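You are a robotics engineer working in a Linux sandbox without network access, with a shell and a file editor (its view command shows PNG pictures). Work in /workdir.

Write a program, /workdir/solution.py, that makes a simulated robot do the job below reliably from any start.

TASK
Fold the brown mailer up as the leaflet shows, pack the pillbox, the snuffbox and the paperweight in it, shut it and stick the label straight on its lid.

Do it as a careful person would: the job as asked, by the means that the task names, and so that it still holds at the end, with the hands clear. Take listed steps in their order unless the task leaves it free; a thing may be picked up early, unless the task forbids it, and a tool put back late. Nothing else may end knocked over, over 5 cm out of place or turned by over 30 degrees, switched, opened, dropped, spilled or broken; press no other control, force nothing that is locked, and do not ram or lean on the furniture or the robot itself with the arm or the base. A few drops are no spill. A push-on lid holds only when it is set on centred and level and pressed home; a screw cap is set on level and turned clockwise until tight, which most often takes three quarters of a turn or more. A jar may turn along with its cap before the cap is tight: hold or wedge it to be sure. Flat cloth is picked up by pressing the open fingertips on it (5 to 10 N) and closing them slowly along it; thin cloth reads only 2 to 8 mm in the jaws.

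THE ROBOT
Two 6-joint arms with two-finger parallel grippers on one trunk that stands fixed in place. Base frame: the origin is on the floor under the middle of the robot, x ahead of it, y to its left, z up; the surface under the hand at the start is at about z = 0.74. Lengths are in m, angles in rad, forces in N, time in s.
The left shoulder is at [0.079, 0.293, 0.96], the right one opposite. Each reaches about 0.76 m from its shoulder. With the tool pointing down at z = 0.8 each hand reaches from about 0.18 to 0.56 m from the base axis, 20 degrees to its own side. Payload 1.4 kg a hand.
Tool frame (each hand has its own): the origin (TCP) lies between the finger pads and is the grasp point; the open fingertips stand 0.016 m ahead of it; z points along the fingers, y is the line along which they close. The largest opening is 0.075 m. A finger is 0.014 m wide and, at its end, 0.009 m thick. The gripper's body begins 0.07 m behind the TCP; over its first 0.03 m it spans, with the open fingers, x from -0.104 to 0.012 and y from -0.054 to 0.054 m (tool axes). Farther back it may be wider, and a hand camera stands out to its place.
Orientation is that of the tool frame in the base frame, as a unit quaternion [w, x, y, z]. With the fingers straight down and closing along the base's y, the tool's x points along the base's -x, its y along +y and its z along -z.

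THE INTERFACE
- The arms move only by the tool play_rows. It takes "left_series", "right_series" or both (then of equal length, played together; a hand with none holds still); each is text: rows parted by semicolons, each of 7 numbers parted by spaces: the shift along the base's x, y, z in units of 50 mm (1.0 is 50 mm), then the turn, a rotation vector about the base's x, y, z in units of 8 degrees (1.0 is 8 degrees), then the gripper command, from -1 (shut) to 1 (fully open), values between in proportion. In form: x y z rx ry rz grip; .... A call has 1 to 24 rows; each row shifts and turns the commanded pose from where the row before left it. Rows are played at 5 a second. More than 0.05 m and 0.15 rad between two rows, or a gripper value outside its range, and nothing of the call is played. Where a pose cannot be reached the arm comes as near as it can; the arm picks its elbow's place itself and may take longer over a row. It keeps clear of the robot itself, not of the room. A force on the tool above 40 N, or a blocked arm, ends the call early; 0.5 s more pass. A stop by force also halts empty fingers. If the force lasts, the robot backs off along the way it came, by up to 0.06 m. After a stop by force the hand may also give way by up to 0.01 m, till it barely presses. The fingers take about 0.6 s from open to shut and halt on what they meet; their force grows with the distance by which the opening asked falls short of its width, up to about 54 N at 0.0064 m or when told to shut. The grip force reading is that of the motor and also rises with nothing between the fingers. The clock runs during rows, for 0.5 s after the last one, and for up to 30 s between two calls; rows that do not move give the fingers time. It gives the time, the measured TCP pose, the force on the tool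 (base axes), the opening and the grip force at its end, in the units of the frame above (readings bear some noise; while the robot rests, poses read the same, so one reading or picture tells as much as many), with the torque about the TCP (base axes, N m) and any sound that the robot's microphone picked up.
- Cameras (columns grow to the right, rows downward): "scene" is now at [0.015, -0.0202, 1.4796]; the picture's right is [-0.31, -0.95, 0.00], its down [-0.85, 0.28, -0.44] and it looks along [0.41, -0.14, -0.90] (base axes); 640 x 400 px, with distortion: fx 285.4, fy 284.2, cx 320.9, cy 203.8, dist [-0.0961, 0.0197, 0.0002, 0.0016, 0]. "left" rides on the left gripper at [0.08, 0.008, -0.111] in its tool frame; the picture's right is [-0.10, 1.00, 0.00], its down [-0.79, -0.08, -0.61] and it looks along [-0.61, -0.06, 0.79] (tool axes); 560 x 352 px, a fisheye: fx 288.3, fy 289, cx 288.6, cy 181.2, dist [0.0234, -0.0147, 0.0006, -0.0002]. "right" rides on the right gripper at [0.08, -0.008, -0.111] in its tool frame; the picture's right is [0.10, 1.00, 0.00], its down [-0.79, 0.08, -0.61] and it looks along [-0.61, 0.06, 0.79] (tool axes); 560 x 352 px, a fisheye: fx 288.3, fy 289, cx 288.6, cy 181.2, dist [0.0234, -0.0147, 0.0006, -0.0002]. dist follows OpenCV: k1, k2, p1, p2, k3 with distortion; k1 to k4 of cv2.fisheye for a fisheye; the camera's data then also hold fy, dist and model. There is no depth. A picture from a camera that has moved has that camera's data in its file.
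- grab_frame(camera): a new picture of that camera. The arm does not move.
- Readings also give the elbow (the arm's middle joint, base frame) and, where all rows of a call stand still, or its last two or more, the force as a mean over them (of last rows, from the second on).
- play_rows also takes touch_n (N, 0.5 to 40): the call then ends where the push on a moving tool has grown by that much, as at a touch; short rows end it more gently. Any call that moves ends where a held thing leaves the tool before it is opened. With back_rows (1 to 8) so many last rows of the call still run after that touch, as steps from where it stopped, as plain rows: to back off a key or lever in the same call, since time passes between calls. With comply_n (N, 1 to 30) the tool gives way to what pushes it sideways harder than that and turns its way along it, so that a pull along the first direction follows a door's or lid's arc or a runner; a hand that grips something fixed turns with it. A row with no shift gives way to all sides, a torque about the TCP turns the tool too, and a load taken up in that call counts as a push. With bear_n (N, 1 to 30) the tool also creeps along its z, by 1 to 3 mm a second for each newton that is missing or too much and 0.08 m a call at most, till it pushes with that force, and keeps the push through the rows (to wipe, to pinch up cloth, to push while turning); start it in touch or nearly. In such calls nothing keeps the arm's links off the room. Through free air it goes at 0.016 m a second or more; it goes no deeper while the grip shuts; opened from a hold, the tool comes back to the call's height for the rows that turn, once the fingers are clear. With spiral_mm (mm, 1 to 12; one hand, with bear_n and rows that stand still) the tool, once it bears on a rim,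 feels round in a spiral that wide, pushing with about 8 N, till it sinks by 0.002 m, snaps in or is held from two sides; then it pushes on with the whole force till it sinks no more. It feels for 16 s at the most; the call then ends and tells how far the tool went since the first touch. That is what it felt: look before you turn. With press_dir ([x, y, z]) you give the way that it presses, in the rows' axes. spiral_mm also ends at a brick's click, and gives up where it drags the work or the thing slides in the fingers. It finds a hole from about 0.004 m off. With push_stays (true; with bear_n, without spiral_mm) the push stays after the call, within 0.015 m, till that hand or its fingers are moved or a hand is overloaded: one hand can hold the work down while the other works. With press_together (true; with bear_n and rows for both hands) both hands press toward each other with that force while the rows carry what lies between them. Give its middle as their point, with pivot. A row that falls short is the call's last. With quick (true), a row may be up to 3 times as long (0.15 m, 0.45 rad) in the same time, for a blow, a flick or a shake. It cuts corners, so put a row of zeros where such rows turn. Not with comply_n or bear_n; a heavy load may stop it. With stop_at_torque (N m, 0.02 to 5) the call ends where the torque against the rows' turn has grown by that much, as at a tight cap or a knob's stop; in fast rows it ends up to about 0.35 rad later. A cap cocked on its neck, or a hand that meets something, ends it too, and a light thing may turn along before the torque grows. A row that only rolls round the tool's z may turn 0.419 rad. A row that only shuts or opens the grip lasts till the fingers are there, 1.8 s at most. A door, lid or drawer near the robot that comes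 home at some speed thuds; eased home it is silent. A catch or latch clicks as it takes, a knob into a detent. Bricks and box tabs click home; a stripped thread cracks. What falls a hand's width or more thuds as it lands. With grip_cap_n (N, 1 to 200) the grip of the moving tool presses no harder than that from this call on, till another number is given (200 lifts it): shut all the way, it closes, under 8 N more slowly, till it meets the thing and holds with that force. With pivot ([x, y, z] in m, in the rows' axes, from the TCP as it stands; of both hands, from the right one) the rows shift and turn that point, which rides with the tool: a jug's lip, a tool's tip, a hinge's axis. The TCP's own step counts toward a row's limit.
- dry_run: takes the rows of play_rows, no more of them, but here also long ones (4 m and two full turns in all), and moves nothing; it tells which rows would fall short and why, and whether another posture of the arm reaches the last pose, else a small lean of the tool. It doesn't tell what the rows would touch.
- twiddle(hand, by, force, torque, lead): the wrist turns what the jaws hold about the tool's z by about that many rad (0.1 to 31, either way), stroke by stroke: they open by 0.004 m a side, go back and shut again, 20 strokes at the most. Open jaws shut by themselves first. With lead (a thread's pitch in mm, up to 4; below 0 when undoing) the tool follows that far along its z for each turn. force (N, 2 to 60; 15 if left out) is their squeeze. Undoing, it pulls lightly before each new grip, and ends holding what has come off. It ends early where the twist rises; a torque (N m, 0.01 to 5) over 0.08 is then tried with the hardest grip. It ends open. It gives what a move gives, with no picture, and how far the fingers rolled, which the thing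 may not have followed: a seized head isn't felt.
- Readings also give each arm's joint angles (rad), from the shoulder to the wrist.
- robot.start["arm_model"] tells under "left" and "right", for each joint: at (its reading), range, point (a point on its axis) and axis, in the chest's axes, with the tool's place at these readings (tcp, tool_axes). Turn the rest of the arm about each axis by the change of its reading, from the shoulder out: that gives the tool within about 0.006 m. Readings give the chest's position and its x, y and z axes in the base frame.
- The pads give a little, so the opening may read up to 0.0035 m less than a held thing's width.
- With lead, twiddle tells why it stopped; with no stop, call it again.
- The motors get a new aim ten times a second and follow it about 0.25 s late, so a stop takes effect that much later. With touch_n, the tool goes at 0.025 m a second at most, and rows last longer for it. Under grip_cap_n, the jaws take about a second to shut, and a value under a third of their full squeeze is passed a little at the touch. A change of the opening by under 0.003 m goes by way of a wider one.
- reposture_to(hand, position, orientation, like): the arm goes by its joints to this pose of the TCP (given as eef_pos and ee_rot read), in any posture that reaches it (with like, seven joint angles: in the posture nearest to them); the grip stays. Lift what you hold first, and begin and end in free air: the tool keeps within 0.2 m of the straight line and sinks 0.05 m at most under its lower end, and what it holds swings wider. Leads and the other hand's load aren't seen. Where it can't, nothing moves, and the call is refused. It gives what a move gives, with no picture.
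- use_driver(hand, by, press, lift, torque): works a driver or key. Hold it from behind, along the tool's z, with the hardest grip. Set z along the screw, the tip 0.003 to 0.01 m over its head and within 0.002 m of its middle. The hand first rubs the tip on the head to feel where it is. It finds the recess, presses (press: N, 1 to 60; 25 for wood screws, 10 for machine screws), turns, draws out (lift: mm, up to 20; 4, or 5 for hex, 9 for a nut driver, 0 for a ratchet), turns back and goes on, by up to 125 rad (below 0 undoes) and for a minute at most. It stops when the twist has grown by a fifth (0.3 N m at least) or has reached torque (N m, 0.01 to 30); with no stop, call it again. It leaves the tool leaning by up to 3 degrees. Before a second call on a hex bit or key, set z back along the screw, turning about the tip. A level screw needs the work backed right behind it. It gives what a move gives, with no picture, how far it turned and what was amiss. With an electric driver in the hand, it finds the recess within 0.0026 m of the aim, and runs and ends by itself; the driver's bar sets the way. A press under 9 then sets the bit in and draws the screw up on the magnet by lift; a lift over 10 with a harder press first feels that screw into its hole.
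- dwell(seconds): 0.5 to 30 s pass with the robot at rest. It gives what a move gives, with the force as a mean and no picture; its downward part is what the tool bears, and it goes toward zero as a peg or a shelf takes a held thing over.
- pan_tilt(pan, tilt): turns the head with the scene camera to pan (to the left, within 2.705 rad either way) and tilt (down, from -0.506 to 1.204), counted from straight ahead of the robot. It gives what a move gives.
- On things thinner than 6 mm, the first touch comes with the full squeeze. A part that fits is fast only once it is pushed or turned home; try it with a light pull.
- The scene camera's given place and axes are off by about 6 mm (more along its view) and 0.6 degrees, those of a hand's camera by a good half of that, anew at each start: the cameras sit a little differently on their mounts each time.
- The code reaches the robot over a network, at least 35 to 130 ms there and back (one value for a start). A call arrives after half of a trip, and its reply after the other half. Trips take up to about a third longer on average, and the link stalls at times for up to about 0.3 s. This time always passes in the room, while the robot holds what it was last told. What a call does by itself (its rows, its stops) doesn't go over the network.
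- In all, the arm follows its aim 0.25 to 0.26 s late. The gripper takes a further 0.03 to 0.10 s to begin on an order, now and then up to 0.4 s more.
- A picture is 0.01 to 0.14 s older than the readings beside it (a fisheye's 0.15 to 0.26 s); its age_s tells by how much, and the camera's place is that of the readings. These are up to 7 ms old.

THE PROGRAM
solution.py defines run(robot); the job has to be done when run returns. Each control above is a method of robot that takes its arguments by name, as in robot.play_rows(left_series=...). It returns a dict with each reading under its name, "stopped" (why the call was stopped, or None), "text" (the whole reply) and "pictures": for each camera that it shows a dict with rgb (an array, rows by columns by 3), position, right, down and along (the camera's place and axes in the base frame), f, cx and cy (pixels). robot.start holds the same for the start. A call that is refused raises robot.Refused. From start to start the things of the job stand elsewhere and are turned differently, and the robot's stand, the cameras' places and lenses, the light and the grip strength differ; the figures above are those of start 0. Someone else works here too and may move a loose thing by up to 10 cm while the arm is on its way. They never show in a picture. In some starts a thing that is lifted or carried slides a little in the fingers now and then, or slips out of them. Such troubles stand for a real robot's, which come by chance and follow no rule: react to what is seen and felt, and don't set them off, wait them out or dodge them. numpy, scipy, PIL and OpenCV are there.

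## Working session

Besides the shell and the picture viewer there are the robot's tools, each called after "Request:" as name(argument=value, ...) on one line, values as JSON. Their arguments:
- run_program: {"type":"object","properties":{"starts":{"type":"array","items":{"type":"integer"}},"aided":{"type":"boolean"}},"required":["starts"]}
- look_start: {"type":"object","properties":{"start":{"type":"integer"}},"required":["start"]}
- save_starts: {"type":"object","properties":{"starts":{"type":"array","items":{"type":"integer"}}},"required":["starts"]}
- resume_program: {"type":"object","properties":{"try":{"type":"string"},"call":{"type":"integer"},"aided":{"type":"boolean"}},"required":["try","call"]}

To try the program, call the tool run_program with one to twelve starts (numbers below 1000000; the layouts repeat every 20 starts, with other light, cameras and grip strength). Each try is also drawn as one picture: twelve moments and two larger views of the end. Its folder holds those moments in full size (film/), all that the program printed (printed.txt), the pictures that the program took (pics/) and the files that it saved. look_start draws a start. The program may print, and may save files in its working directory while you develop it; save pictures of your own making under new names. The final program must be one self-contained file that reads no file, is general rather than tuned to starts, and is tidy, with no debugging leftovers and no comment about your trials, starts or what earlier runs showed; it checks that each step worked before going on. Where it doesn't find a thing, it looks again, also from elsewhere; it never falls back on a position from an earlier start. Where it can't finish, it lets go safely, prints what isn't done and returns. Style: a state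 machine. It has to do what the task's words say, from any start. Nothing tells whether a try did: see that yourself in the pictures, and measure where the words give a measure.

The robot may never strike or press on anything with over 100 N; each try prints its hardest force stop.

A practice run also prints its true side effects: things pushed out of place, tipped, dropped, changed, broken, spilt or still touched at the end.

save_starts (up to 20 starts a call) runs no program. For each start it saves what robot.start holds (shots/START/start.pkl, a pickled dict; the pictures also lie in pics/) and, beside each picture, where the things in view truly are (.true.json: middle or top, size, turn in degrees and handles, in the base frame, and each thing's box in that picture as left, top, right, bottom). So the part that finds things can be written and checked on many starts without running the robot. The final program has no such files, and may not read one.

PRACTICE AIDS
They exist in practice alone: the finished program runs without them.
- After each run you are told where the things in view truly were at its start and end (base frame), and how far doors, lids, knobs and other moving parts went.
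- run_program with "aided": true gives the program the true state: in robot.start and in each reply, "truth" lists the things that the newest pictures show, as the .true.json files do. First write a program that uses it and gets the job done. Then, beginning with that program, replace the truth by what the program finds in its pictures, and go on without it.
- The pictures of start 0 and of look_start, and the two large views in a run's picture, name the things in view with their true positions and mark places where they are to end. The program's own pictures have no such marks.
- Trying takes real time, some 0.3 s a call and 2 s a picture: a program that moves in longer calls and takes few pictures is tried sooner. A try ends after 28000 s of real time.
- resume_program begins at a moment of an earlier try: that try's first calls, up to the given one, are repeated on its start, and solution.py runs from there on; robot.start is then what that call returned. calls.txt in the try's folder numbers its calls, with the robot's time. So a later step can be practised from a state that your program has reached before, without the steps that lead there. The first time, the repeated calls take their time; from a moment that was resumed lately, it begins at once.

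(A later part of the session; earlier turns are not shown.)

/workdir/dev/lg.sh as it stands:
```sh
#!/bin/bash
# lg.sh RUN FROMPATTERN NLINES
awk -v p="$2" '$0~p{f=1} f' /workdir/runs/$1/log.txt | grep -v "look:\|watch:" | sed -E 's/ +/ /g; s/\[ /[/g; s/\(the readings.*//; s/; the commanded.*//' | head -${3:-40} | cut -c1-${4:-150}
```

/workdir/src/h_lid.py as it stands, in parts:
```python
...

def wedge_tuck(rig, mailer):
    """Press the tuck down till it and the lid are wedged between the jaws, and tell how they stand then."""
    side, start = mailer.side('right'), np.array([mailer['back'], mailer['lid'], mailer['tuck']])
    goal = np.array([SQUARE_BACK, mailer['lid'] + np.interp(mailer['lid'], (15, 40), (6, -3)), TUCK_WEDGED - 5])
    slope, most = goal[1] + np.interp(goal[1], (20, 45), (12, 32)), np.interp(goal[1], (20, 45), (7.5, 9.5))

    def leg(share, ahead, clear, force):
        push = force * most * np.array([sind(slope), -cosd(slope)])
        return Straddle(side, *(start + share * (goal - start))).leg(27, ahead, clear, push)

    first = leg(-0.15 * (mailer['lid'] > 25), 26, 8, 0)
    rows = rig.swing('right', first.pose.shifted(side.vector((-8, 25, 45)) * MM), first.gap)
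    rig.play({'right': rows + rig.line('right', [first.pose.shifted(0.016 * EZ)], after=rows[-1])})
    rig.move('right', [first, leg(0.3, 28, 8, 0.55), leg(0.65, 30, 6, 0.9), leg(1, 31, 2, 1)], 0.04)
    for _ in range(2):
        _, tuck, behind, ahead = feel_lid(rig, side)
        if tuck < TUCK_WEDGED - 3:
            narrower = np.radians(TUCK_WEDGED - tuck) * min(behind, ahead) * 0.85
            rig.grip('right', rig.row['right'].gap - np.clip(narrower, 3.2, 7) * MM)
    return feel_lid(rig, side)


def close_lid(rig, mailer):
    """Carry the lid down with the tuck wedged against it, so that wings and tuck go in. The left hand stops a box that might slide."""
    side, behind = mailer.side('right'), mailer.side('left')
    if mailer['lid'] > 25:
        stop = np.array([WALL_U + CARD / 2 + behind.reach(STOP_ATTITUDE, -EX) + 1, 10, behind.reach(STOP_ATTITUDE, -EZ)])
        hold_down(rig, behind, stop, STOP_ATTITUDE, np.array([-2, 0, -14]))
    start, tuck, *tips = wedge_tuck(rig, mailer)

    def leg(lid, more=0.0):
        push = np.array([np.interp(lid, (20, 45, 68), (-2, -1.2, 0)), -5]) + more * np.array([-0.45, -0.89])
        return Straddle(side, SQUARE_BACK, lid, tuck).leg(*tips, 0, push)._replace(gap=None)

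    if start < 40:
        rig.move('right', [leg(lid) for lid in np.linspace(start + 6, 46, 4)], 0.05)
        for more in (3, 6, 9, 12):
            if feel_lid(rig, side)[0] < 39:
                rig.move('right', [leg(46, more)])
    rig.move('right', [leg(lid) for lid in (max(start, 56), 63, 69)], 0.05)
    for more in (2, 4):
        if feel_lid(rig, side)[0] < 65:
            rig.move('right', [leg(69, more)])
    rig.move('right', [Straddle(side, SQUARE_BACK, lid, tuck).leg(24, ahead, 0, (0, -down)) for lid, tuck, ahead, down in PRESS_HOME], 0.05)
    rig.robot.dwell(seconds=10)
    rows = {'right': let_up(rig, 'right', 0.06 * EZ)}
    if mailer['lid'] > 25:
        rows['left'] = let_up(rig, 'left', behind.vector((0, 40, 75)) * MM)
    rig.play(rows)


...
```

```bash
cd /workdir; cat src/b_rig.py
```

```text
# ------------------------------------------------------------------ motion

ROW_TIME = 0.2
ROWS_PER_CALL = 24
JOINT_STIFFNESS = np.array([80, 80, 80, 10, 14, 10.0])
JOINT_DRAG = np.array([0.004, 0.005, 0.004, 0.005, 0.005, 0.004])
MOST_LEAD = 0.22
NO_PUSH = np.zeros(6)
FEEDER_SIZE = np.array([120, 118, 75]) * MM

Leg = namedtuple('Leg', 'pose gap push', defaults=(None, None))
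Row = namedtuple('Row', 'joints gap push')

OUT, UP, AWAY = (0, 60, 15), (0, 10, 70), (0, 90, 90)
DETOURS = [(None, None), (OUT, None), (None, OUT), (UP, None), (None, UP), (OUT, OUT), (UP, UP), (OUT, UP), (UP, OUT), (AWAY, AWAY)]


def series(steps):
    """Steps of the tool pose with gripper commands, in the form and units of the robot's rows."""
    units = np.repeat([0.05, np.radians(8), 1], [3, 3, 1])
    return '; '.join(' '.join(f'{number:.5f}' for number in step / units) for step in steps)


class Rig:
    """Moves the two hands through true poses and takes pictures with true camera poses.

    The joints are soft, so a wanted push is turned into a command that lies beyond the wanted place.
    """

    def __init__(self, robot):
        self.robot = robot
        self.reply = robot.start
        self.arms = {hand: Arm(hand, robot.start) for hand in HANDS}
        self.row = {hand: Row(self.arms[hand].home, OPENING, NO_PUSH) for hand in HANDS}
        self.command = {hand: self.arms[hand].home for hand in HANDS}
        self.heading = {hand: np.zeros(6) for hand in HANDS}
        self.scene_error = Pose()
        self.feeder = None
        self.card = np.zeros((1, 3))
        self.clicks = 0

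    def joints(self, hand):
        arm = self.arms[hand]
        w, x, y, z = self.reply[hand + '_ee_rot']
        tip = Pose(self.reply[hand + '_eef_pos'], Rotation.from_quat([x, y, z, w]).as_matrix()) * TIP
        return arm.solve(tip, np.array(self.reply[hand + '_joint angles'])[JOINTS], true=False, margin=-0.1)[0]

    def tip(self, hand):
        """Where the fingertips are."""
        return self.arms[hand].true_pose(self.joints(hand))

    def aimed(self, hand):
        """Where the fingertips are meant to be."""
        return self.arms[hand].true_pose(self.row[hand].joints)

    def opening(self, hand):
        return self.reply[hand + '_finger_gap']

    def room(self, hand, poses):
        """The least room (m) that a hand has at these poses, the label feeder included."""
        hull = self.feeder.local(np.vstack([pose.apply(np.vstack([HAND_HULL, finger_hull(0)])) for pose in poses]))
        return min((np.abs(hull) - FEEDER_SIZE / 2).max(axis=1).min(), *(self.arms[hand].room(pose) for pose in poses))

    def line(self, hand, legs, speed=0.08, spin=35.0, after=None, least=1):
        """Rows along straight legs, each a Pose or a Leg."""
        arm, last, rows = self.arms[hand], after or self.row[hand], []
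        here = arm.true_pose(last.joints)
        for leg in legs:
            goal, gap, push = leg if isinstance(leg, Leg) else Leg(leg)
            goal = goal or here
            gap = last.gap if gap is None else gap
            push = last.push if push is None else np.asarray(push, float)
            step, q = here.step_to(goal), last.joints
            seconds = max(np.linalg.norm(step[:3]) / speed, np.degrees(np.linalg.norm(step[3:])) / spin,
                          np.linalg.norm(push[:3] - last.push[:3]) / 20)
            count = max(least, int(np.ceil(seconds / ROW_TIME - 1e-6)))
            for share in np.arange(1, count + 1) / count:
                q, miss = arm.solve(here.nudged(step * share), q)
                if miss > 0.002:
                    raise OutOfReach(f'the {hand} hand cannot reach {goal.p.round(3)}')
                rows.append(Row(q, last.gap + (gap - last.gap) * share, last.push + (push - last.push) * share))
            here, last = goal, rows[-1]
        return rows

    def together(self, legs, speed=0.08):
        """Rows for {hand: legs} in which the hands end each leg at the same time."""
        rows = {hand: [self.row[hand]] for hand in legs}
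        for pair in zip(*legs.values()):
            count = max(len(self.line(hand, [leg], speed, after=rows[hand][-1])) for hand, leg in zip(legs, pair))
            for hand, leg in zip(legs, pair):
                rows[hand] += self.line(hand, [leg], speed, after=rows[hand][-1], least=count)
        return {hand: rows[hand][1:] for hand in legs}

    def turn_joints(self, hand, goal, gap, before):
        """Rows that take the hand to the goal by turning all joints evenly."""
        arm, first = self.arms[hand], before.joints
        last, miss = arm.solve(goal, first)
        if miss > 0.0001:
            last, miss = min((last, miss), arm.solve(goal, arm.home), key=lambda found: found[1])
        if miss > 0.002:
            raise OutOfReach(f'the {hand} hand cannot reach {goal.p.round(3)}')
        poses = [arm.read_pose(first + (last - first) * t) for t in np.linspace(0, 1, 9)]
        steps = np.array([a.step_to(b) for a, b in zip(poses, poses[1:])]) * 8
        count = int(max(np.linalg.norm(steps[:, :3], axis=1).max() / 0.035,
                        np.linalg.norm(steps[:, 3:], axis=1).max() / 0.12)) + 1
        return [Row(first + (last - first) * k / count, gap, NO_PUSH) for k in range(1, count + 1)]

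    def swing(self, hand, goal, gap=None, after=None):
        """Rows that take the hand to the goal through free air, by a detour if the mailer is in the way. The fingers open late."""
        arm, before, best = self.arms[hand], after or self.row[hand], (-np.inf, None)
        start, gap = arm.true_pose(before.joints), before.gap if gap is None else gap
        narrow = min(gap, before.gap)
        enough = min(0.02, *hand_distances([start], narrow, self.card), *hand_distances([goal], gap, self.card)) - 0.002
        for detour in DETOURS:
            stops = [pose.shifted(np.multiply(shift, (MM, SIDE[hand] * MM, MM))) for pose, shift in zip((start, goal), detour) if shift]
            if any(arm.room(stop) < 0 for stop in stops):
                continue
            rows = [before]
            for stop in stops + [goal]:
                rows += self.turn_joints(hand, stop, gap, rows[-1])
            way = [arm.true_pose(q) for a, b in zip(rows, rows[1:]) for q in ((a.joints + b.joints) / 2, b.joints)]
            early = int(0.65 * (len(rows) - 1))
            room = min(hand_distances(way[:2 * early + 1], narrow, self.card).min(), hand_distances(way[2 * early:], gap, self.card).min())
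            if room > best[0] + 0.002:
                best = room, [row._replace(gap=narrow) for row in rows[1:early + 1]] + rows[early + 1:]
            if room > enough:
                break
        return best[1]

    def steps(self, hand, rows):
        """The joint commands for the rows, and the steps of the tool pose and gripper commands that give them."""
        arm, commands, steps = self.arms[hand], [], []
        for row in rows:
            tip, points, axes = arm.chain(row.joints)
            self.heading[hand] = np.clip(self.heading[hand] + (row.joints - self.row[hand].joints) / 0.003, -1, 1)
            lead = np.c_[np.cross(axes, tip.p - points), axes] @ row.push / JOINT_STIFFNESS
            command = row.joints + lead / max(1.0, np.abs(lead).max() / MOST_LEAD) + self.heading[hand] * JOINT_DRAG
            command = np.clip(command, arm.limits[:, 0] + 0.012, arm.limits[:, 1] - 0.012)
            here, there = (arm.read_pose(q) * TIP.inverse() for q in (self.command[hand], command))
            steps.append(np.r_[here.step_to(there), np.clip(2 * row.gap / OPENING - 1, -1, 1)])
            commands.append(command)
            self.row[hand], self.command[hand] = row, command
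        return commands, steps

    def in_reach(self, hand, rows):
        """Whether the robot itself finds that it can play these rows."""
        kept = self.row[hand], self.command[hand], self.heading[hand]
        _, steps = self.steps(hand, rows[::-1 - len(rows) // ROWS_PER_CALL][::-1])
        self.row[hand], self.command[hand], self.heading[hand] = kept
        return 'short' not in self.robot.dry_run(**{hand + '_series': series(steps)})['text']

    def play(self, rows, carrying=False, resumes=3, **options):
        """Play {hand: rows} together. Tells whether all of them were played.

        The robot stops when something leaves a hand, and when the joints' friction adds too much to a push.
        Unless the thing was being carried or a hand is off its course, the rows then go on, after a push more gently.
        """
        length = max(len(r) for r in rows.values())
        rows = {hand: r + [r[-1]] * (length - len(r)) for hand, r in rows.items()}
        commands, steps = zip(*(self.steps(hand, r) for hand, r in rows.items()))
        steps = np.array(steps)
        size = np.maximum(np.linalg.norm(steps[..., :3], axis=2) / 0.048, np.linalg.norm(steps[..., 3:6], axis=2) / 0.145)
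        parts = size.max(axis=0).astype(int) + 1
        steps[..., :6] /= parts[:, None]
        steps, source = np.repeat(steps, parts, axis=1), np.repeat(np.arange(length), parts)
        for first in range(0, steps.shape[1], ROWS_PER_CALL):
            call = {hand + '_series': series(part[first:first + ROWS_PER_CALL]) for hand, part in zip(rows, steps)}
            self.reply = self.robot.play_rows(**call, **options)
            self.clicks += 'click' in self.reply['text']
            stop = self.reply['stopped'] or ''
            row = re.search(r'row (\d+)', stop) or re.search(r'out of reach.*?row (\d+)', self.reply['text'])
            last = source[first + int(row.group(1)) - 1] if row else length - 1
            if stop:
                rest = {hand: [self.row[hand]] for hand in HANDS if self.row[hand].push.any()}
                rest |= {hand: r[min(last + 1, length - 1):] for hand, r in rows.items()}
                rubbed = 'passed its limit' in stop and all(self.is_near(hand, r[max(last - 3, 0):last + 1]) for hand, r in rows.items())
                for hand in HANDS:
                    self.settle(hand)
                if rubbed:
                    rest = {hand: [row._replace(push=0.85 * row.push) for row in r] for hand, r in rest.items()}
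                go_on = rubbed or 'left the tool' in stop and not carrying
                return bool(go_on and resumes) and self.play(rest, carrying, resumes - 1, **options)
            if row:
                short = re.findall(r'(\w+) hand out of reach', self.reply['text'])
                for hand, command in zip(rows, commands):
                    self.row[hand], self.command[hand] = rows[hand][last], command[last]
                    if hand in short:
                        self.settle(hand)
                return False
        return True

    def is_near(self, hand, rows):
        tip = self.tip(hand).p
        return min(np.linalg.norm(self.arms[hand].true_pose(row.joints).p - tip) for row in rows) < 0.03

    def settle(self, hand):
        """After a stop, command the pose that the hand has, so that the command is known again."""
        q = self.command[hand] = self.joints(hand)
        self.row[hand] = Row(q, self.row[hand].gap, NO_PUSH)
        try:
            self.reply = self.robot.reposture_to(hand=hand, position=self.reply[hand + '_eef_pos'], orientation=self.reply[hand + '_ee_rot'],
                                                 like=self.reply[hand + '_joint angles'])
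        except self.robot.Refused:
            pass

    def fly(self, goals, gap=None):
        """Swing the hands to {hand: pose}. A hand that doesn't get there starts afresh from where it is."""
        for _ in range(3):
            self.play({hand: self.swing(hand, goal, gap) for hand, goal in goals.items()})
            goals = {hand: goal for hand, goal in goals.items() if np.linalg.norm(self.tip(hand).p - goal.p) > 0.012}
            if not goals:
                return
            for hand in goals:
                self.settle(hand)

    def move(self, hand, legs, speed=0.08, spin=35.0, **options):
        return self.play({hand: self.line(hand, legs, speed, spin)}, **options)

    def grip(self, hand, gap, **options):
        return self.play({hand: [self.row[hand]._replace(gap=gap)]}, **options)

    def look(self, camera, steady=False):
        if steady:
            self.grip(camera, self.row[camera].gap)
        picture = self.robot.grab_frame(camera=camera)['pictures'][camera]
        given = picture_pose(picture)
        if camera == 'scene':
            return View(picture, given * self.scene_error, camera)
        arm = self.arms[camera]
        q = arm.solve(given * arm.given_mount.inverse(), self.joints(camera), true=False, margin=-0.1)[0]
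        view = View(picture, arm.true_pose(q) * arm.mount, camera)
        view.joints = q
        return view
```

```bash
cd /workdir; for s in 88 92; do echo "--- $s"; dev/lg.sh 091_start$s "== shut_lid" 400 170 | sed -E 's/ L?R?[FB]e=[0-9]+//g; s/ [LR][oti]=[0-9]+//g; s/wedge_tuck/w/; s/close_lid/c/' | awk '/SEEN/{n++} n<2' | grep -v "fly:\|unblock" | cut -c1-130 ; done; for s in 87 89 83 80; do dev/lg.sh 091_start$s "== lift_back" 6 170 | grep -v "fly\|==" | sed -E 's/ L?R?[FB]e=-?[0-9]+//g'; done; sed -n '/^def press_back/,/^def lift_front/p' src/f_walls.py
```

```text
--- 88
== shut_lid from call 451 t=948 real=1648: F=89 B=91 lid=31 tuck=85 Lw=87 Rw=85 | (380.4 1.1 -1.7)
 468 hold_down:6 l[61 10 4] d[-1 0 1] g0 | F=89 B=91 lid=31 tuck=85 Lw=87 Rw=85 | (380.0 1.1 -1.8)
 469 w:12 r[-5 4 145] d[1 1 0] g49 | F=89 B=91 lid=31 tuck=85 Lw=87 Rw=85 | (380.0 1.0 -1.9)
 470 w:13 r[19 8 118] d[-20 -3 -2] g31 | F=89 B=85 lid=29 tuck=140 Lw=87 Rw=85 | (379.0 0.6 -1.3)
 471 c:13 r[-25 11 72] d[15 -6 20] g32 | F=89 B=91 lid=66 tuck=133 Lw=87 Rw=88 | (379.0 0.6 -1.3)
 472 c:17 r[-27 10 65] d[3 -5 4] g32 | F=89 B=91 lid=71 tuck=132 Lw=87 Rw=88 | (379.0 0.6 -1.3)
 473 c:21 r[-41 9 59] d[-6 -4 -1] g43 | F=89 B=91 lid=91 tuck=89 Lw=89 Rw=89 | (378.1 1.8 -1.9)
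 475 c:26 r[-45 7 117] d[-2 -2 0] g43 l[60 52 78] d[1 -2 2] g0 | F=89 B=91 lid=85 tuck=94 Lw=89 Rw=89 | (375.9 3.4 -0.6)
 SEEN q363 2.5s F=89 B=91 lid=82 tuck=88 (367.7 -0.4 -0.8) err(-8 -4 -0.2) 
== shut_lid from call 467 t=987 real=1708: F=89 B=91 lid=85 tuck=94 Lw=89 Rw=89 | (375.9 3.4 -0.6)
 481 press_lid:6 r[-40 12 54] d[3 -7 4] g0 | F=89 B=91 lid=91 tuck=88 Lw=89 Rw=89 | (375.9 3.4 -0.6)
 483 press_lid:8 r[-38 7 118] d[0 -2 0] g0 | F=89 B=91 lid=79 tuck=99 Lw=89 Rw=89 | (375.9 3.4 -0.6)
--- 92
== shut_lid from call 490 t=1033 real=1810: F=89 B=91 lid=35 tuck=88 Lw=86 Rw=86 | (371.6 46.4 -2.1)
 508 hold_down:6 l[61 10 3] d[0 0 1] g0 | F=89 B=91 lid=35 tuck=88 Lw=86 Rw=86 | (370.1 46.4 -2.4)
 509 w:12 r[-7 5 139] d[-1 0 0] g47 | F=89 B=91 lid=35 tuck=88 Lw=86 Rw=86 | (370.1 46.4 -2.4)
 510 w:13 r[16 8 117] d[-20 -3 -3] g31 | F=89 B=90 lid=34 tuck=142 Lw=86 Rw=86 | (372.4 46.1 -2.1) t5
 511 c:13 r[-22 13 72] d[13 -8 21] g31 | F=89 B=91 lid=65 tuck=134 Lw=86 Rw=88 | (369.8 44.6 -1.9)
 512 c:17 r[-24 11 64] d[1 -6 5] g31 | F=89 B=91 lid=72 tuck=134 Lw=86 Rw=88 | (369.8 44.6 -1.9)
 513 c:21 r[-44 13 56] d[-3 -8 1] g43 | F=89 B=91 lid=91 tuck=91 Lw=89 Rw=89 | (365.1 43.3 -2.9)
 515 c:26 r[-45 6 116] d[-2 -1 2] g43 l[62 51 78] d[-1 -1 1] g0 | F=89 B=91 lid=90 tuck=89 Lw=89 Rw=89 | (364.7 44.3 -2.7)
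 SEEN q356 3.6s F=88 B=91 lid=83 tuck=88 (374.7 48.5 -2.1) err(10 4 0.6) lid 83/90
== shut_lid from call 507 t=1072 real=1874: F=89 B=91 lid=90 tuck=89 Lw=89 Rw=89 | (364.5 44.4 -2.7)
 521 press_lid:6 r[-44 17 53] d[6 -12 6] g0 | F=89 B=91 lid=91 tuck=88 Lw=89 Rw=89 | (364.5 44.4 -2.7)
 523 press_lid:8 r[-37 8 117] d[0 -3 2] g0 | F=88 B=91 lid=77 tuck=99 Lw=88 Rw=88 | (364.5 44.5 -2.7)
 116 hold_down:6 l[-10 175 4] d[0 -3 -1] g59 | B=27 Rw=1 | (300.0 21.1 -0.3)
 117 press_over:15 r[212 85 41] d[-1 0 -1] g0 | B=27 Rw=1 | (300.1 21.1 -0.3)
 119 press_over:16 r[-3 76 34] d[6 -10 -9] g0 l[-10 174 4] d[0 -2 -1] g59 | B=143 lid=26 Li=1 Rw=1 | (300.3 21.0 -0.2)
 121 press_over:19 r[107 108 158] d[-1 0 0] g0 l[-10 174 4] d[0 -2 -1] g59 | B=149 lid=21 Li=1 Rw=1 | (300.1 21.0 -0.3)
 122 press_back:4 l[-9 203 84] d[-1 -1 -1] g59 | B=149 lid=21 Rw=1 | (300.1 20.0 -0.7) t2
 129 hold_down:6 l[-9 173 5] d[-1 -1 -2] g60 | B=20 lid=15 Rw=3 | (308.0 120.3 3.7)
 130 press_over:15 r[220 82 30] d[-2 3 -4] g0 | B=20 lid=15 Rw=3 | (308.0 120.2 3.7)
 132 press_over:16 r[0 80 34] d[3 -14 -9] g0 l[-9 172 5] d[-1 0 -2] g60 | B=20 lid=35 Li=1 Rw=3 | (308.0 119.8 3.7)
 134 press_over:19 r[107 109 155] d[0 -1 3] g0 l[-9 172 5] d[-1 0 -2] g60 | B=150 lid=17 Li=1 Rw=3 | (308.0 119.8 3.7)
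 135 press_back:4 l[-8 202 83] d[0 0 0] g60 | B=150 lid=17 Rw=3 | (308.0 119.8 3.7)
 140 hold_down:6 l[-16 175 2] d[6 -3 1] g59 | B=26 Rw=1 | (304.7 -1.0 2.0)
 141 press_over:15 r[210 84 39] d[1 1 0] g0 | B=26 Rw=1 | (305.0 -0.9 2.2)
 143 press_over:16 r[2 76 34] d[1 -10 -9] g0 l[-14 174 2] d[4 -2 1] g59 | B=144 lid=20 Rw=1 | (303.9 -0.9 1.8)
 145 press_over:19 r[107 110 158] d[0 -1 0] g0 l[-14 174 2] d[4 -2 1] g59 | B=152 lid=6 Rw=1 | (304.0 -0.9 1.8)
 146 press_back:4 l[-9 200 84] d[0 2 -1] g59 | B=152 lid=6 Rw=1 | (304.0 -0.9 1.8)
 139 hold_down:6 l[-19 173 1] d[9 -1 2] g59 | B=26 Rw=1 | (303.0 -4.0 -0.3)
 140 press_over:15 r[211 83 38] d[1 1 -1] g0 | B=26 Rw=1 | (303.1 -3.9 -0.3)
 142 press_over:16 r[4 76 35] d[-1 -10 -11] g0 l[-19 173 0] d[9 -1 3] g59 | B=143 lid=14 Rw=1 | (302.1 -3.9 -0.6)
 144 press_over:19 r[107 109 157] d[0 0 1] g0 l[-19 173 0] d[9 -1 3] g59 | B=152 lid=2 Rw=1 | (302.0 -4.0 -0.6)
 145 press_back:4 l[-11 202 83] d[1 0 0] g59 | B=152 lid=2 Rw=1 | (302.0 -4.0 -0.6)
def press_back(rig, mailer):
    """Fold the back wall far over the floor, so that it springs back to upright."""
    hold_down(rig, mailer.side('left'), (-10, 172, 3), tilted(92, 42), 22, 60)
    press_over(rig, mailer.side('right'), Flap((WALL_U, 0, CARD / 2), EX, 143), BACK_WAY, mailer['back'], 160, 8)
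    rig.play({'left': let_up(rig, 'left', (0, 0.03, 0.08))})


def press_front(rig, mailer, more):
    """Fold the front wall far over the floor, so that it springs back to upright."""
    right, att = mailer.side('right'), (70, 0, 41)
    hold_down(rig, mailer.side('left'), (-8, 182, 3), tilted(92, 32), 22, 60)
    rig.play({'right': rig.swing('right', right.pose((-110, 40, 130), att), 0)})
    press_over(rig, right, Flap((-WALL_U, 0, CARD / 2), -EX, 55.2), FRONT_WAY, mailer['front'] - 3, 161 + more, 10)
    rig.play({'left': let_up(rig, 'left', (0, 0.03, 0.08))})
    rig.move('right', [right.pose((-110, 60, 140), att)], 0.12)


def lift_front(rig, mailer):
```

```bash
cd /workdir; sed -n '1,/^def press_back/p' src/f_walls.py; for r in runs/091_start* runs/089_start*; do echo -n "${r#runs/} "; grep -m1 "lift_back:.*B=" $r/log.txt >/dev/null; grep "== lift_back" $r/log.txt | tail -1 | sed -E 's/.*: //; s/\|.*//; s/ [LR][A-Za-z]+=-?[0-9]+//g' | tr '\n' ' '; grep -m1 "press_over:16" $r/log.txt | sed -E 's/ +/ /g; s/\[ /[/g; s/.*press_over:16//; s/g0.*g[56][0-9] \|//; s/\|.*//; s/ [LR][A-Za-z]+=-?[0-9]+//g' | tr '\n' ' '; grep -m1 "== raise_front" $r/log.txt | sed -E 's/.*: //; s/\|.*//; s/ [LR][A-Za-z]+=-?[0-9]+//g'; done
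```

```text
# ------------------------------------------------- front and back walls

class Flap:
    """A flap in a Side's terms. Unfolded, it runs from the point `hinge` in the direction `out`; it folds towards `up`."""

    def __init__(self, hinge, out, radius, up=EZ, along=EY):
        self.hinge, self.out, self.radius = np.array(hinge, float), np.array(out, float), radius
        self.up, self.along = up, along

    def radial(self, angle):
        return self.out * cosd(angle) + self.up * sind(angle)

    def point(self, angle, radius=None, behind=0.0):
        """A point on the flap, by default on its edge, or a little behind its outer face."""
        return self.hinge + (radius or self.radius) * self.radial(angle) - behind * self.radial(angle + 90)

    def push(self, angle, bend, bite=0.0):
        """A force from its parts round the hinge and towards it."""
        return bend * self.radial(angle + 90) - bite * self.radial(angle)


def ear_flap(wall, angle):
    """The ear of the front or back wall, with that wall at this angle."""
    way = 1 if wall == 'back' else -1
    wall = Flap((way * WALL_U, EAR_V, CARD / 2), way * EX, 55)
    return Flap(wall.hinge, EY, 48, wall.radial(angle + 90), wall.radial(angle))


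def lift_edge(rig, side, flap, att, bite, bend, top, rest=0.0, roll=15, slant=0.0):
    """Push on a flap's cut edge with the side of a fingertip, carry the edge up by friction, and let it back."""
    att = np.array(att, float)
    foot = flap.point(rest) * (1, 1, 0) + side.reach(att, -flap.out) * flap.out + (side.reach(att, -EZ) - 1) * EZ
    stroke(rig, side.hand, [side.leg(foot + 8 * flap.out + 10 * EZ, att), side.leg(foot + 5 * flap.out, att, -1.5 * EZ),
                            side.leg(foot - 2 * flap.out, att, -3 * flap.out - 1.5 * EZ),
                            side.leg(foot, att, slant * EY - 0.85 * bite * flap.out - 1.5 * EZ)], 0.04)
    offset = side.local(rig.tip(side.hand).p) - flap.point(rest)
    angles = np.r_[rest + np.array([0, 4, 8, 13]), np.linspace(rest + 20, top, int((top - rest) / 10))]
    legs = []
    for angle in angles:
        share = min((angle - rest) / 16, 1)
        push = flap.push(angle, bend * share, bite) + slant * cosd(angle) * EY
        legs.append(side.leg(flap.point(angle) + offset, att + np.r_[0, flap.out[:2]] * roll * share, push))
    stroke(rig, side.hand, legs)
    back = np.linspace(top, 0.45 * top, 4)
    legs = [side.leg(flap.point(angle) + offset + k * 4 * flap.out, att) for k, angle in enumerate(back)]
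    stroke(rig, side.hand, legs + [side.leg(flap.point(back[-1]) + offset + 28 * flap.out, att)], 0.1)


def lift_back(rig, mailer):
    """Hold the floor down and lift lid and back wall by the edge of a wing, till the wall keeps a bend."""
    left, right = mailer.side('left'), mailer.side('right')
    att, wing, rest = (-45, -12, 15), Flap((WALL_U, 104, CARD / 2), EX, 143), mailer['back']
    rows = rig.swing('right', right.pose((150, 200, 120), att), 0)
    rig.play({'right': rows + rig.swing('right', right.pose((212, 104, 60), att), after=rows[-1])})
    hold_down(rig, left, (8, 0, 3), (90, -8, 35), 22)
    if rest < 5:
        lift_edge(rig, right, wing, att, 6, 2.5, 36, slant=-1.5)
    lift_edge(rig, right, wing, att, 4, 2.5, 74, max(rest, 8), slant=-1.2)
    rig.move('right', [right.pose((190, 170, 130), att)], 0.12)
    rig.play({'left': let_up(rig, 'left', (0, 0.03, 0.06))})


def press_over(rig, side, flap, way, rest, top, hold):
    """Hook a fingertip behind a raised flap, press the flap over to `top`, hold it there and let it back.

    The way gives, at some angles of the flap, the tip's (radius, distance behind the flap) and the hand's attitude.
    """
    def leg(angle, push=True, clear=0.0, wide=0.0):
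        radius, behind, w, moment, bite, *att = (np.interp(angle, list(way), part) for part in zip(*way.values()))
        force = moment / (radius * MM) * np.clip((angle - rest) / 35, 0, 1)
        return side.leg(flap.point(angle, radius + wide, behind) + w * flap.along - clear * unit(flap.radial(angle + 90) * (1, 1, 0)), att, flap.push(angle, force, bite * force + 0.7) * push)

    def drawn(pose):
        return pose * Pose((0, 0, -0.06))

    first = leg(rest, False, 14, 6).pose
    rows = rig.swing(side.hand, drawn(first), 0)
    rig.play({side.hand: rows + rig.line(side.hand, [first], after=rows[-1])})
    stroke(rig, side.hand, [leg(angle) for angle in np.linspace(rest, top, 2 + int((top - rest) / 10))])
    rig.robot.dwell(seconds=hold)
    legs = [leg(angle, False) for angle in np.linspace(top - 10, 100, 4)] + [leg(88, False, 3), leg(78, False, 8)]
    stroke(rig, side.hand, legs + [drawn(legs[-1].pose)], 0.1)


BACK_WAY = {10: (150, 17, 86, 0.33, 0.3, -70, 0, 30, 0),
            36: (137, 37, 84, 0.33, 0.3, -70, 0, 30, 0),
            60: (122, 30, 82, 0.33, 0.3, -70, 0, 30, 0),
            90: (105, 15, 76, 0.33, 0.6, -70, 6, 30, 0),
            108: (78, 9, 70, 0.33, 0.9, -70, 16, 32, 0),
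            122: (56, 7, 66, 0.34, 0.9, -70, 16, 28, 0),
            135: (54, 6, 66, 0.38, 0.5, -70, 10, 20, 0),
            155: (54, 5, 66, 0.62, 0.3, -70, 0, 12, 0)}
FRONT_WAY = {44: (47, 15, -78, 0.33, 0.1, 70, 0, 41, -9),
             70: (43, 10, -78, 0.33, 0.1, 70, 0, 41, -12),
             90: (42, 7, -78, 0.33, 0.15, 70, 0, 41, -15),
             132: (44, 6, -78, 0.38, 0.2, 70, 0, 41, -9),
             155: (45, 5, -78, 0.6, 0.2, 70, 0, 41, -6)}


def press_back(rig, mailer):
091_start80 B=26   r[4 76 35] d[-1 -10 -11]  B=143 lid=14  F=87 B=73 
091_start81 B=27   r[1 77 36] d[1 -11 -11]  B=143 lid=17  F=88 B=74 lid=2 
091_start82 B=26   r[8 75 36] d[-5 -9 -12]  B=143 lid=12  F=88 B=74 
091_start83 B=28   r[2 76 34] d[1 -10 -9]  B=144 lid=20  F=87 B=78 lid=4 
091_start84 B=27 tuck=-1   r[5 76 36] d[-3 -10 -11]  B=143 lid=13 tuck=-1  F=88 B=75 
091_start85 B=27   r[1 76 36] d[1 -10 -11]  B=144 lid=19  F=87 B=76 lid=4 tuck=1 
091_start86 B=27   r[3 77 37] d[0 -11 -13]  B=143 lid=10  F=88 B=76 lid=-1 tuck=-1 
091_start87 B=27   r[-3 76 34] d[6 -10 -9]  B=143 lid=26  F=87 B=75 lid=9 tuck=1 
091_start88 B=27   r[3 77 36] d[0 -11 -12]  B=143 lid=15  F=87 B=76 
091_start89 B=20 lid=15   r[0 80 34] d[3 -14 -9]  B=20 lid=35  F=88 B=71 lid=12 
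091_start90 B=27   r[5 74 36] d[-2 -8 -12]  B=143 lid=13  F=88 B=76 lid=-1 
091_start92 B=26   r[6 79 34] d[-4 -13 -9]  B=143 lid=3  F=50 B=70 lid=-1 
089_start60 B=30   r[6 76 34] d[-3 -10 -10]  B=143 lid=11  F=87 B=75 
089_start61 B=26   r[2 79 35] d[0 -13 -10]  B=128 lid=15  F=87 B=77 lid=1 
089_start65 B=27   r[-1 75 37] d[3 -9 -12]  B=143 lid=22  F=87 B=76 lid=6 tuck=1 
089_start67 B=27   r[0 75 35] d[3 -9 -11]  B=143 lid=17  F=86 B=76 lid=2 tuck=1 
089_start68 B=26   r[1 77 36] d[1 -11 -12]  B=126 lid=16  F=87 B=73 lid=1 
089_start69 B=27   r[5 77 35] d[-3 -11 -11]  B=143 lid=11  F=86 B=74 
089_start70 B=26   r[5 74 37] d[-2 -8 -12]  B=143 lid=13  F=87 B=75 lid=-1 
089_start72 B=26   r[5 77 36] d[-3 -11 -11]  B=142 lid=11  F=86 B=73 
089_start73 B=27   r[-2 78 33] d[5 -12 -9]  B=128 lid=20  F=86 B=75 lid=5 
089_start74 B=27   r[2 77 35] d[0 -11 -10]  B=143 lid=14  F=36 B=78 
089_start78 B=27   r[2 76 35] d[0 -10 -10]  B=143 lid=15  F=87 B=73 lid=-1 
089_start79 
```

```bash
cd /workdir; sed -n '/^def hold_floor/,/^def crease_side/p' src/g_sides.py; grep -n "def nudge_walls" -A16 src/*.py | head -40; dev/lg.sh 091_start89 "== centre_blank" 60 150 | grep -v "fly:" | awk '/== raise_back/{exit} 1' | tail -32 | cut -c1-150
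```

```text
def hold_floor(rig, side):
    hold_down(rig, side, (-1, 39, 3), (96, -15, 29), 16, 0, 90)


def leave_floor(rig, side):
    legs = [Leg(None, push=NO_PUSH), side.pose((-1, 55, 35), (96, -15, 32)), side.pose((-10, 95, 100), (96, -15, 36)), side.pose((-20, 190, 150), (70, -10, 25))]
    rig.move(side.hand, legs, 0.15)


def crease_side(rig, side):
src/g_sides.py:129:def nudge_walls(rig, side, back):
src/g_sides.py-130-    """Push the front wall and pull the back wall upright, where the friction in their creases keeps them."""
src/g_sides.py-131-    att = (0, -20, 15)
src/g_sides.py-132-    front = np.array([-WALL_U - CARD / 2 - side.reach(att, EX), 60, 46])
src/g_sides.py-133-    rows = rig.swing(side.hand, side.pose(front + (-25, 10, 45), att), 0)
src/g_sides.py-134-    rows += rig.line(side.hand, [side.leg(front - 20 * EX, att)], after=rows[-1])
src/g_sides.py-135-    rig.play({side.hand: rows})
src/g_sides.py-136-    stroke(rig, side.hand, [side.leg(front + 2 * EX, att, 3 * EX)], 0.03)
src/g_sides.py-137-    stroke(rig, side.hand, [side.leg(front - 12 * EX, att)], 0.02)
src/g_sides.py-138-    hook, wing = (-10, -15, 42), Flap((WALL_U, 116, CARD / 2), EX, 108)
src/g_sides.py-139-    behind, out = wing.point(back, behind=22), 42 * EY
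src/g_sides.py-140-    legs = [side.pose(front + (-25, 30, 45), att), side.pose((0, 165, 125), hook), side.pose(behind + out, hook), side.pose(behind, hook)]
src/g_sides.py-141-    rig.move(side.hand, legs, 0.15)
src/g_sides.py-142-    stroke(rig, side.hand, [side.leg(wing.point(98, behind=7), hook, -0.7 * EX)], 0.05)
src/g_sides.py-143-    stroke(rig, side.hand, [side.leg(wing.point(84, behind=12), hook)], 0.025)
src/g_sides.py-144-    rig.move(side.hand, [side.pose(wing.point(84, behind=12) + out, hook), side.pose((3, 220, 90), (0, -20, 20))], 0.15)
== centre_blank from call 105 t=166 real=313: | (307.3 120.8 3.8)
 114 lift_back:5 r[211 104 59] d[1 0 1] g0 | | (307.2 120.8 3.8)
 115 hold_down:6 l[0 4 0] d[8 -4 3] g0 | | (307.4 120.9 3.8)
 116 lift_edge:4 r[200 105 2] d[3 -1 -1] g0 l[3 2 1] d[5 -2 2] g0 | | (307.4 120.9 3.8)
 117 lift_edge:14 r[170 104 87] d[2 1 -1] g0 l[3 2 1] d[5 -2 2] g0 | B=28 lid=13 Rw=11 | (307.4 120.9 3.8)
 118 lift_edge:17 r[222 106 40] d[0 -1 2] g0 l[0 3 0] d[8 -3 3] g0 | B=9 Rw=1 | (307.4 120.8 3.8)
 119 lift_edge:4 r[205 104 2] d[-4 0 -1] g0 l[2 2 1] d[6 -2 2] g0 | B=8 | (307.4 120.8 3.8)
 120 lift_edge:14 r[114 97 130] d[-11 7 -11] g0 l[2 2 1] d[6 -2 2] g0 | B=47 lid=38 Rw=16 | (307.4 120.6 3.9)
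 121 lift_edge:17 r[210 102 61] d[1 2 -1] g0 l[0 3 0] d[8 -3 3] g0 | B=21 lid=15 Rw=3 | (307.5 120.5 3.8)
 122 lift_back:10 r[190 170 126] d[0 0 4] g0 | B=21 lid=15 Rw=3 | (307.5 120.2 3.8)
 123 lift_back:11 l[11 29 64] d[-1 1 -1] g0 | B=20 lid=15 Rw=3 | (307.9 120.2 3.6)
 SEEN q202 1.6s B=18 lid=17 (304.1 111.3 2.8) err(-4 -9 -0.9) 
== lift_back_wall from call 113 t=202 real=371: B=20 lid=15 Rw=3 | (308.0 120.2 3.7)
 129 hold_down:6 l[-9 173 5] d[-1 -1 -2] g60 | B=20 lid=15 Rw=3 | (308.0 120.3 3.7)
 130 press_over:15 r[220 82 30] d[-2 3 -4] g0 | B=20 lid=15 Rw=3 | (308.0 120.2 3.7)
 132 press_over:16 r[0 80 34] d[3 -14 -9] g0 l[-9 172 5] d[-1 0 -2] g60 | B=20 lid=35 LFe=1 LBe=-10 Li=1 RBe=-10 Rw=3 | (308.0 119.8 3.7)
 134 press_over:19 r[107 109 155] d[0 -1 3] g0 l[-9 172 5] d[-1 0 -2] g60 | B=150 lid=17 LFe=1 LBe=-20 Li=1 RBe=-20 Rw=3 | (308.0 119.8 3.7)
 135 press_back:4 l[-8 202 83] d[0 0 0] g60 | B=150 lid=17 LFe=1 LBe=-20 RBe=-20 Rw=3 | (308.0 119.8 3.7)
 SEEN q230 3.5s B=91 lid=16 LBe=-19 RBe=-19 (304.0 110.6 2.7) err(-4 -9 -1.0) 
```

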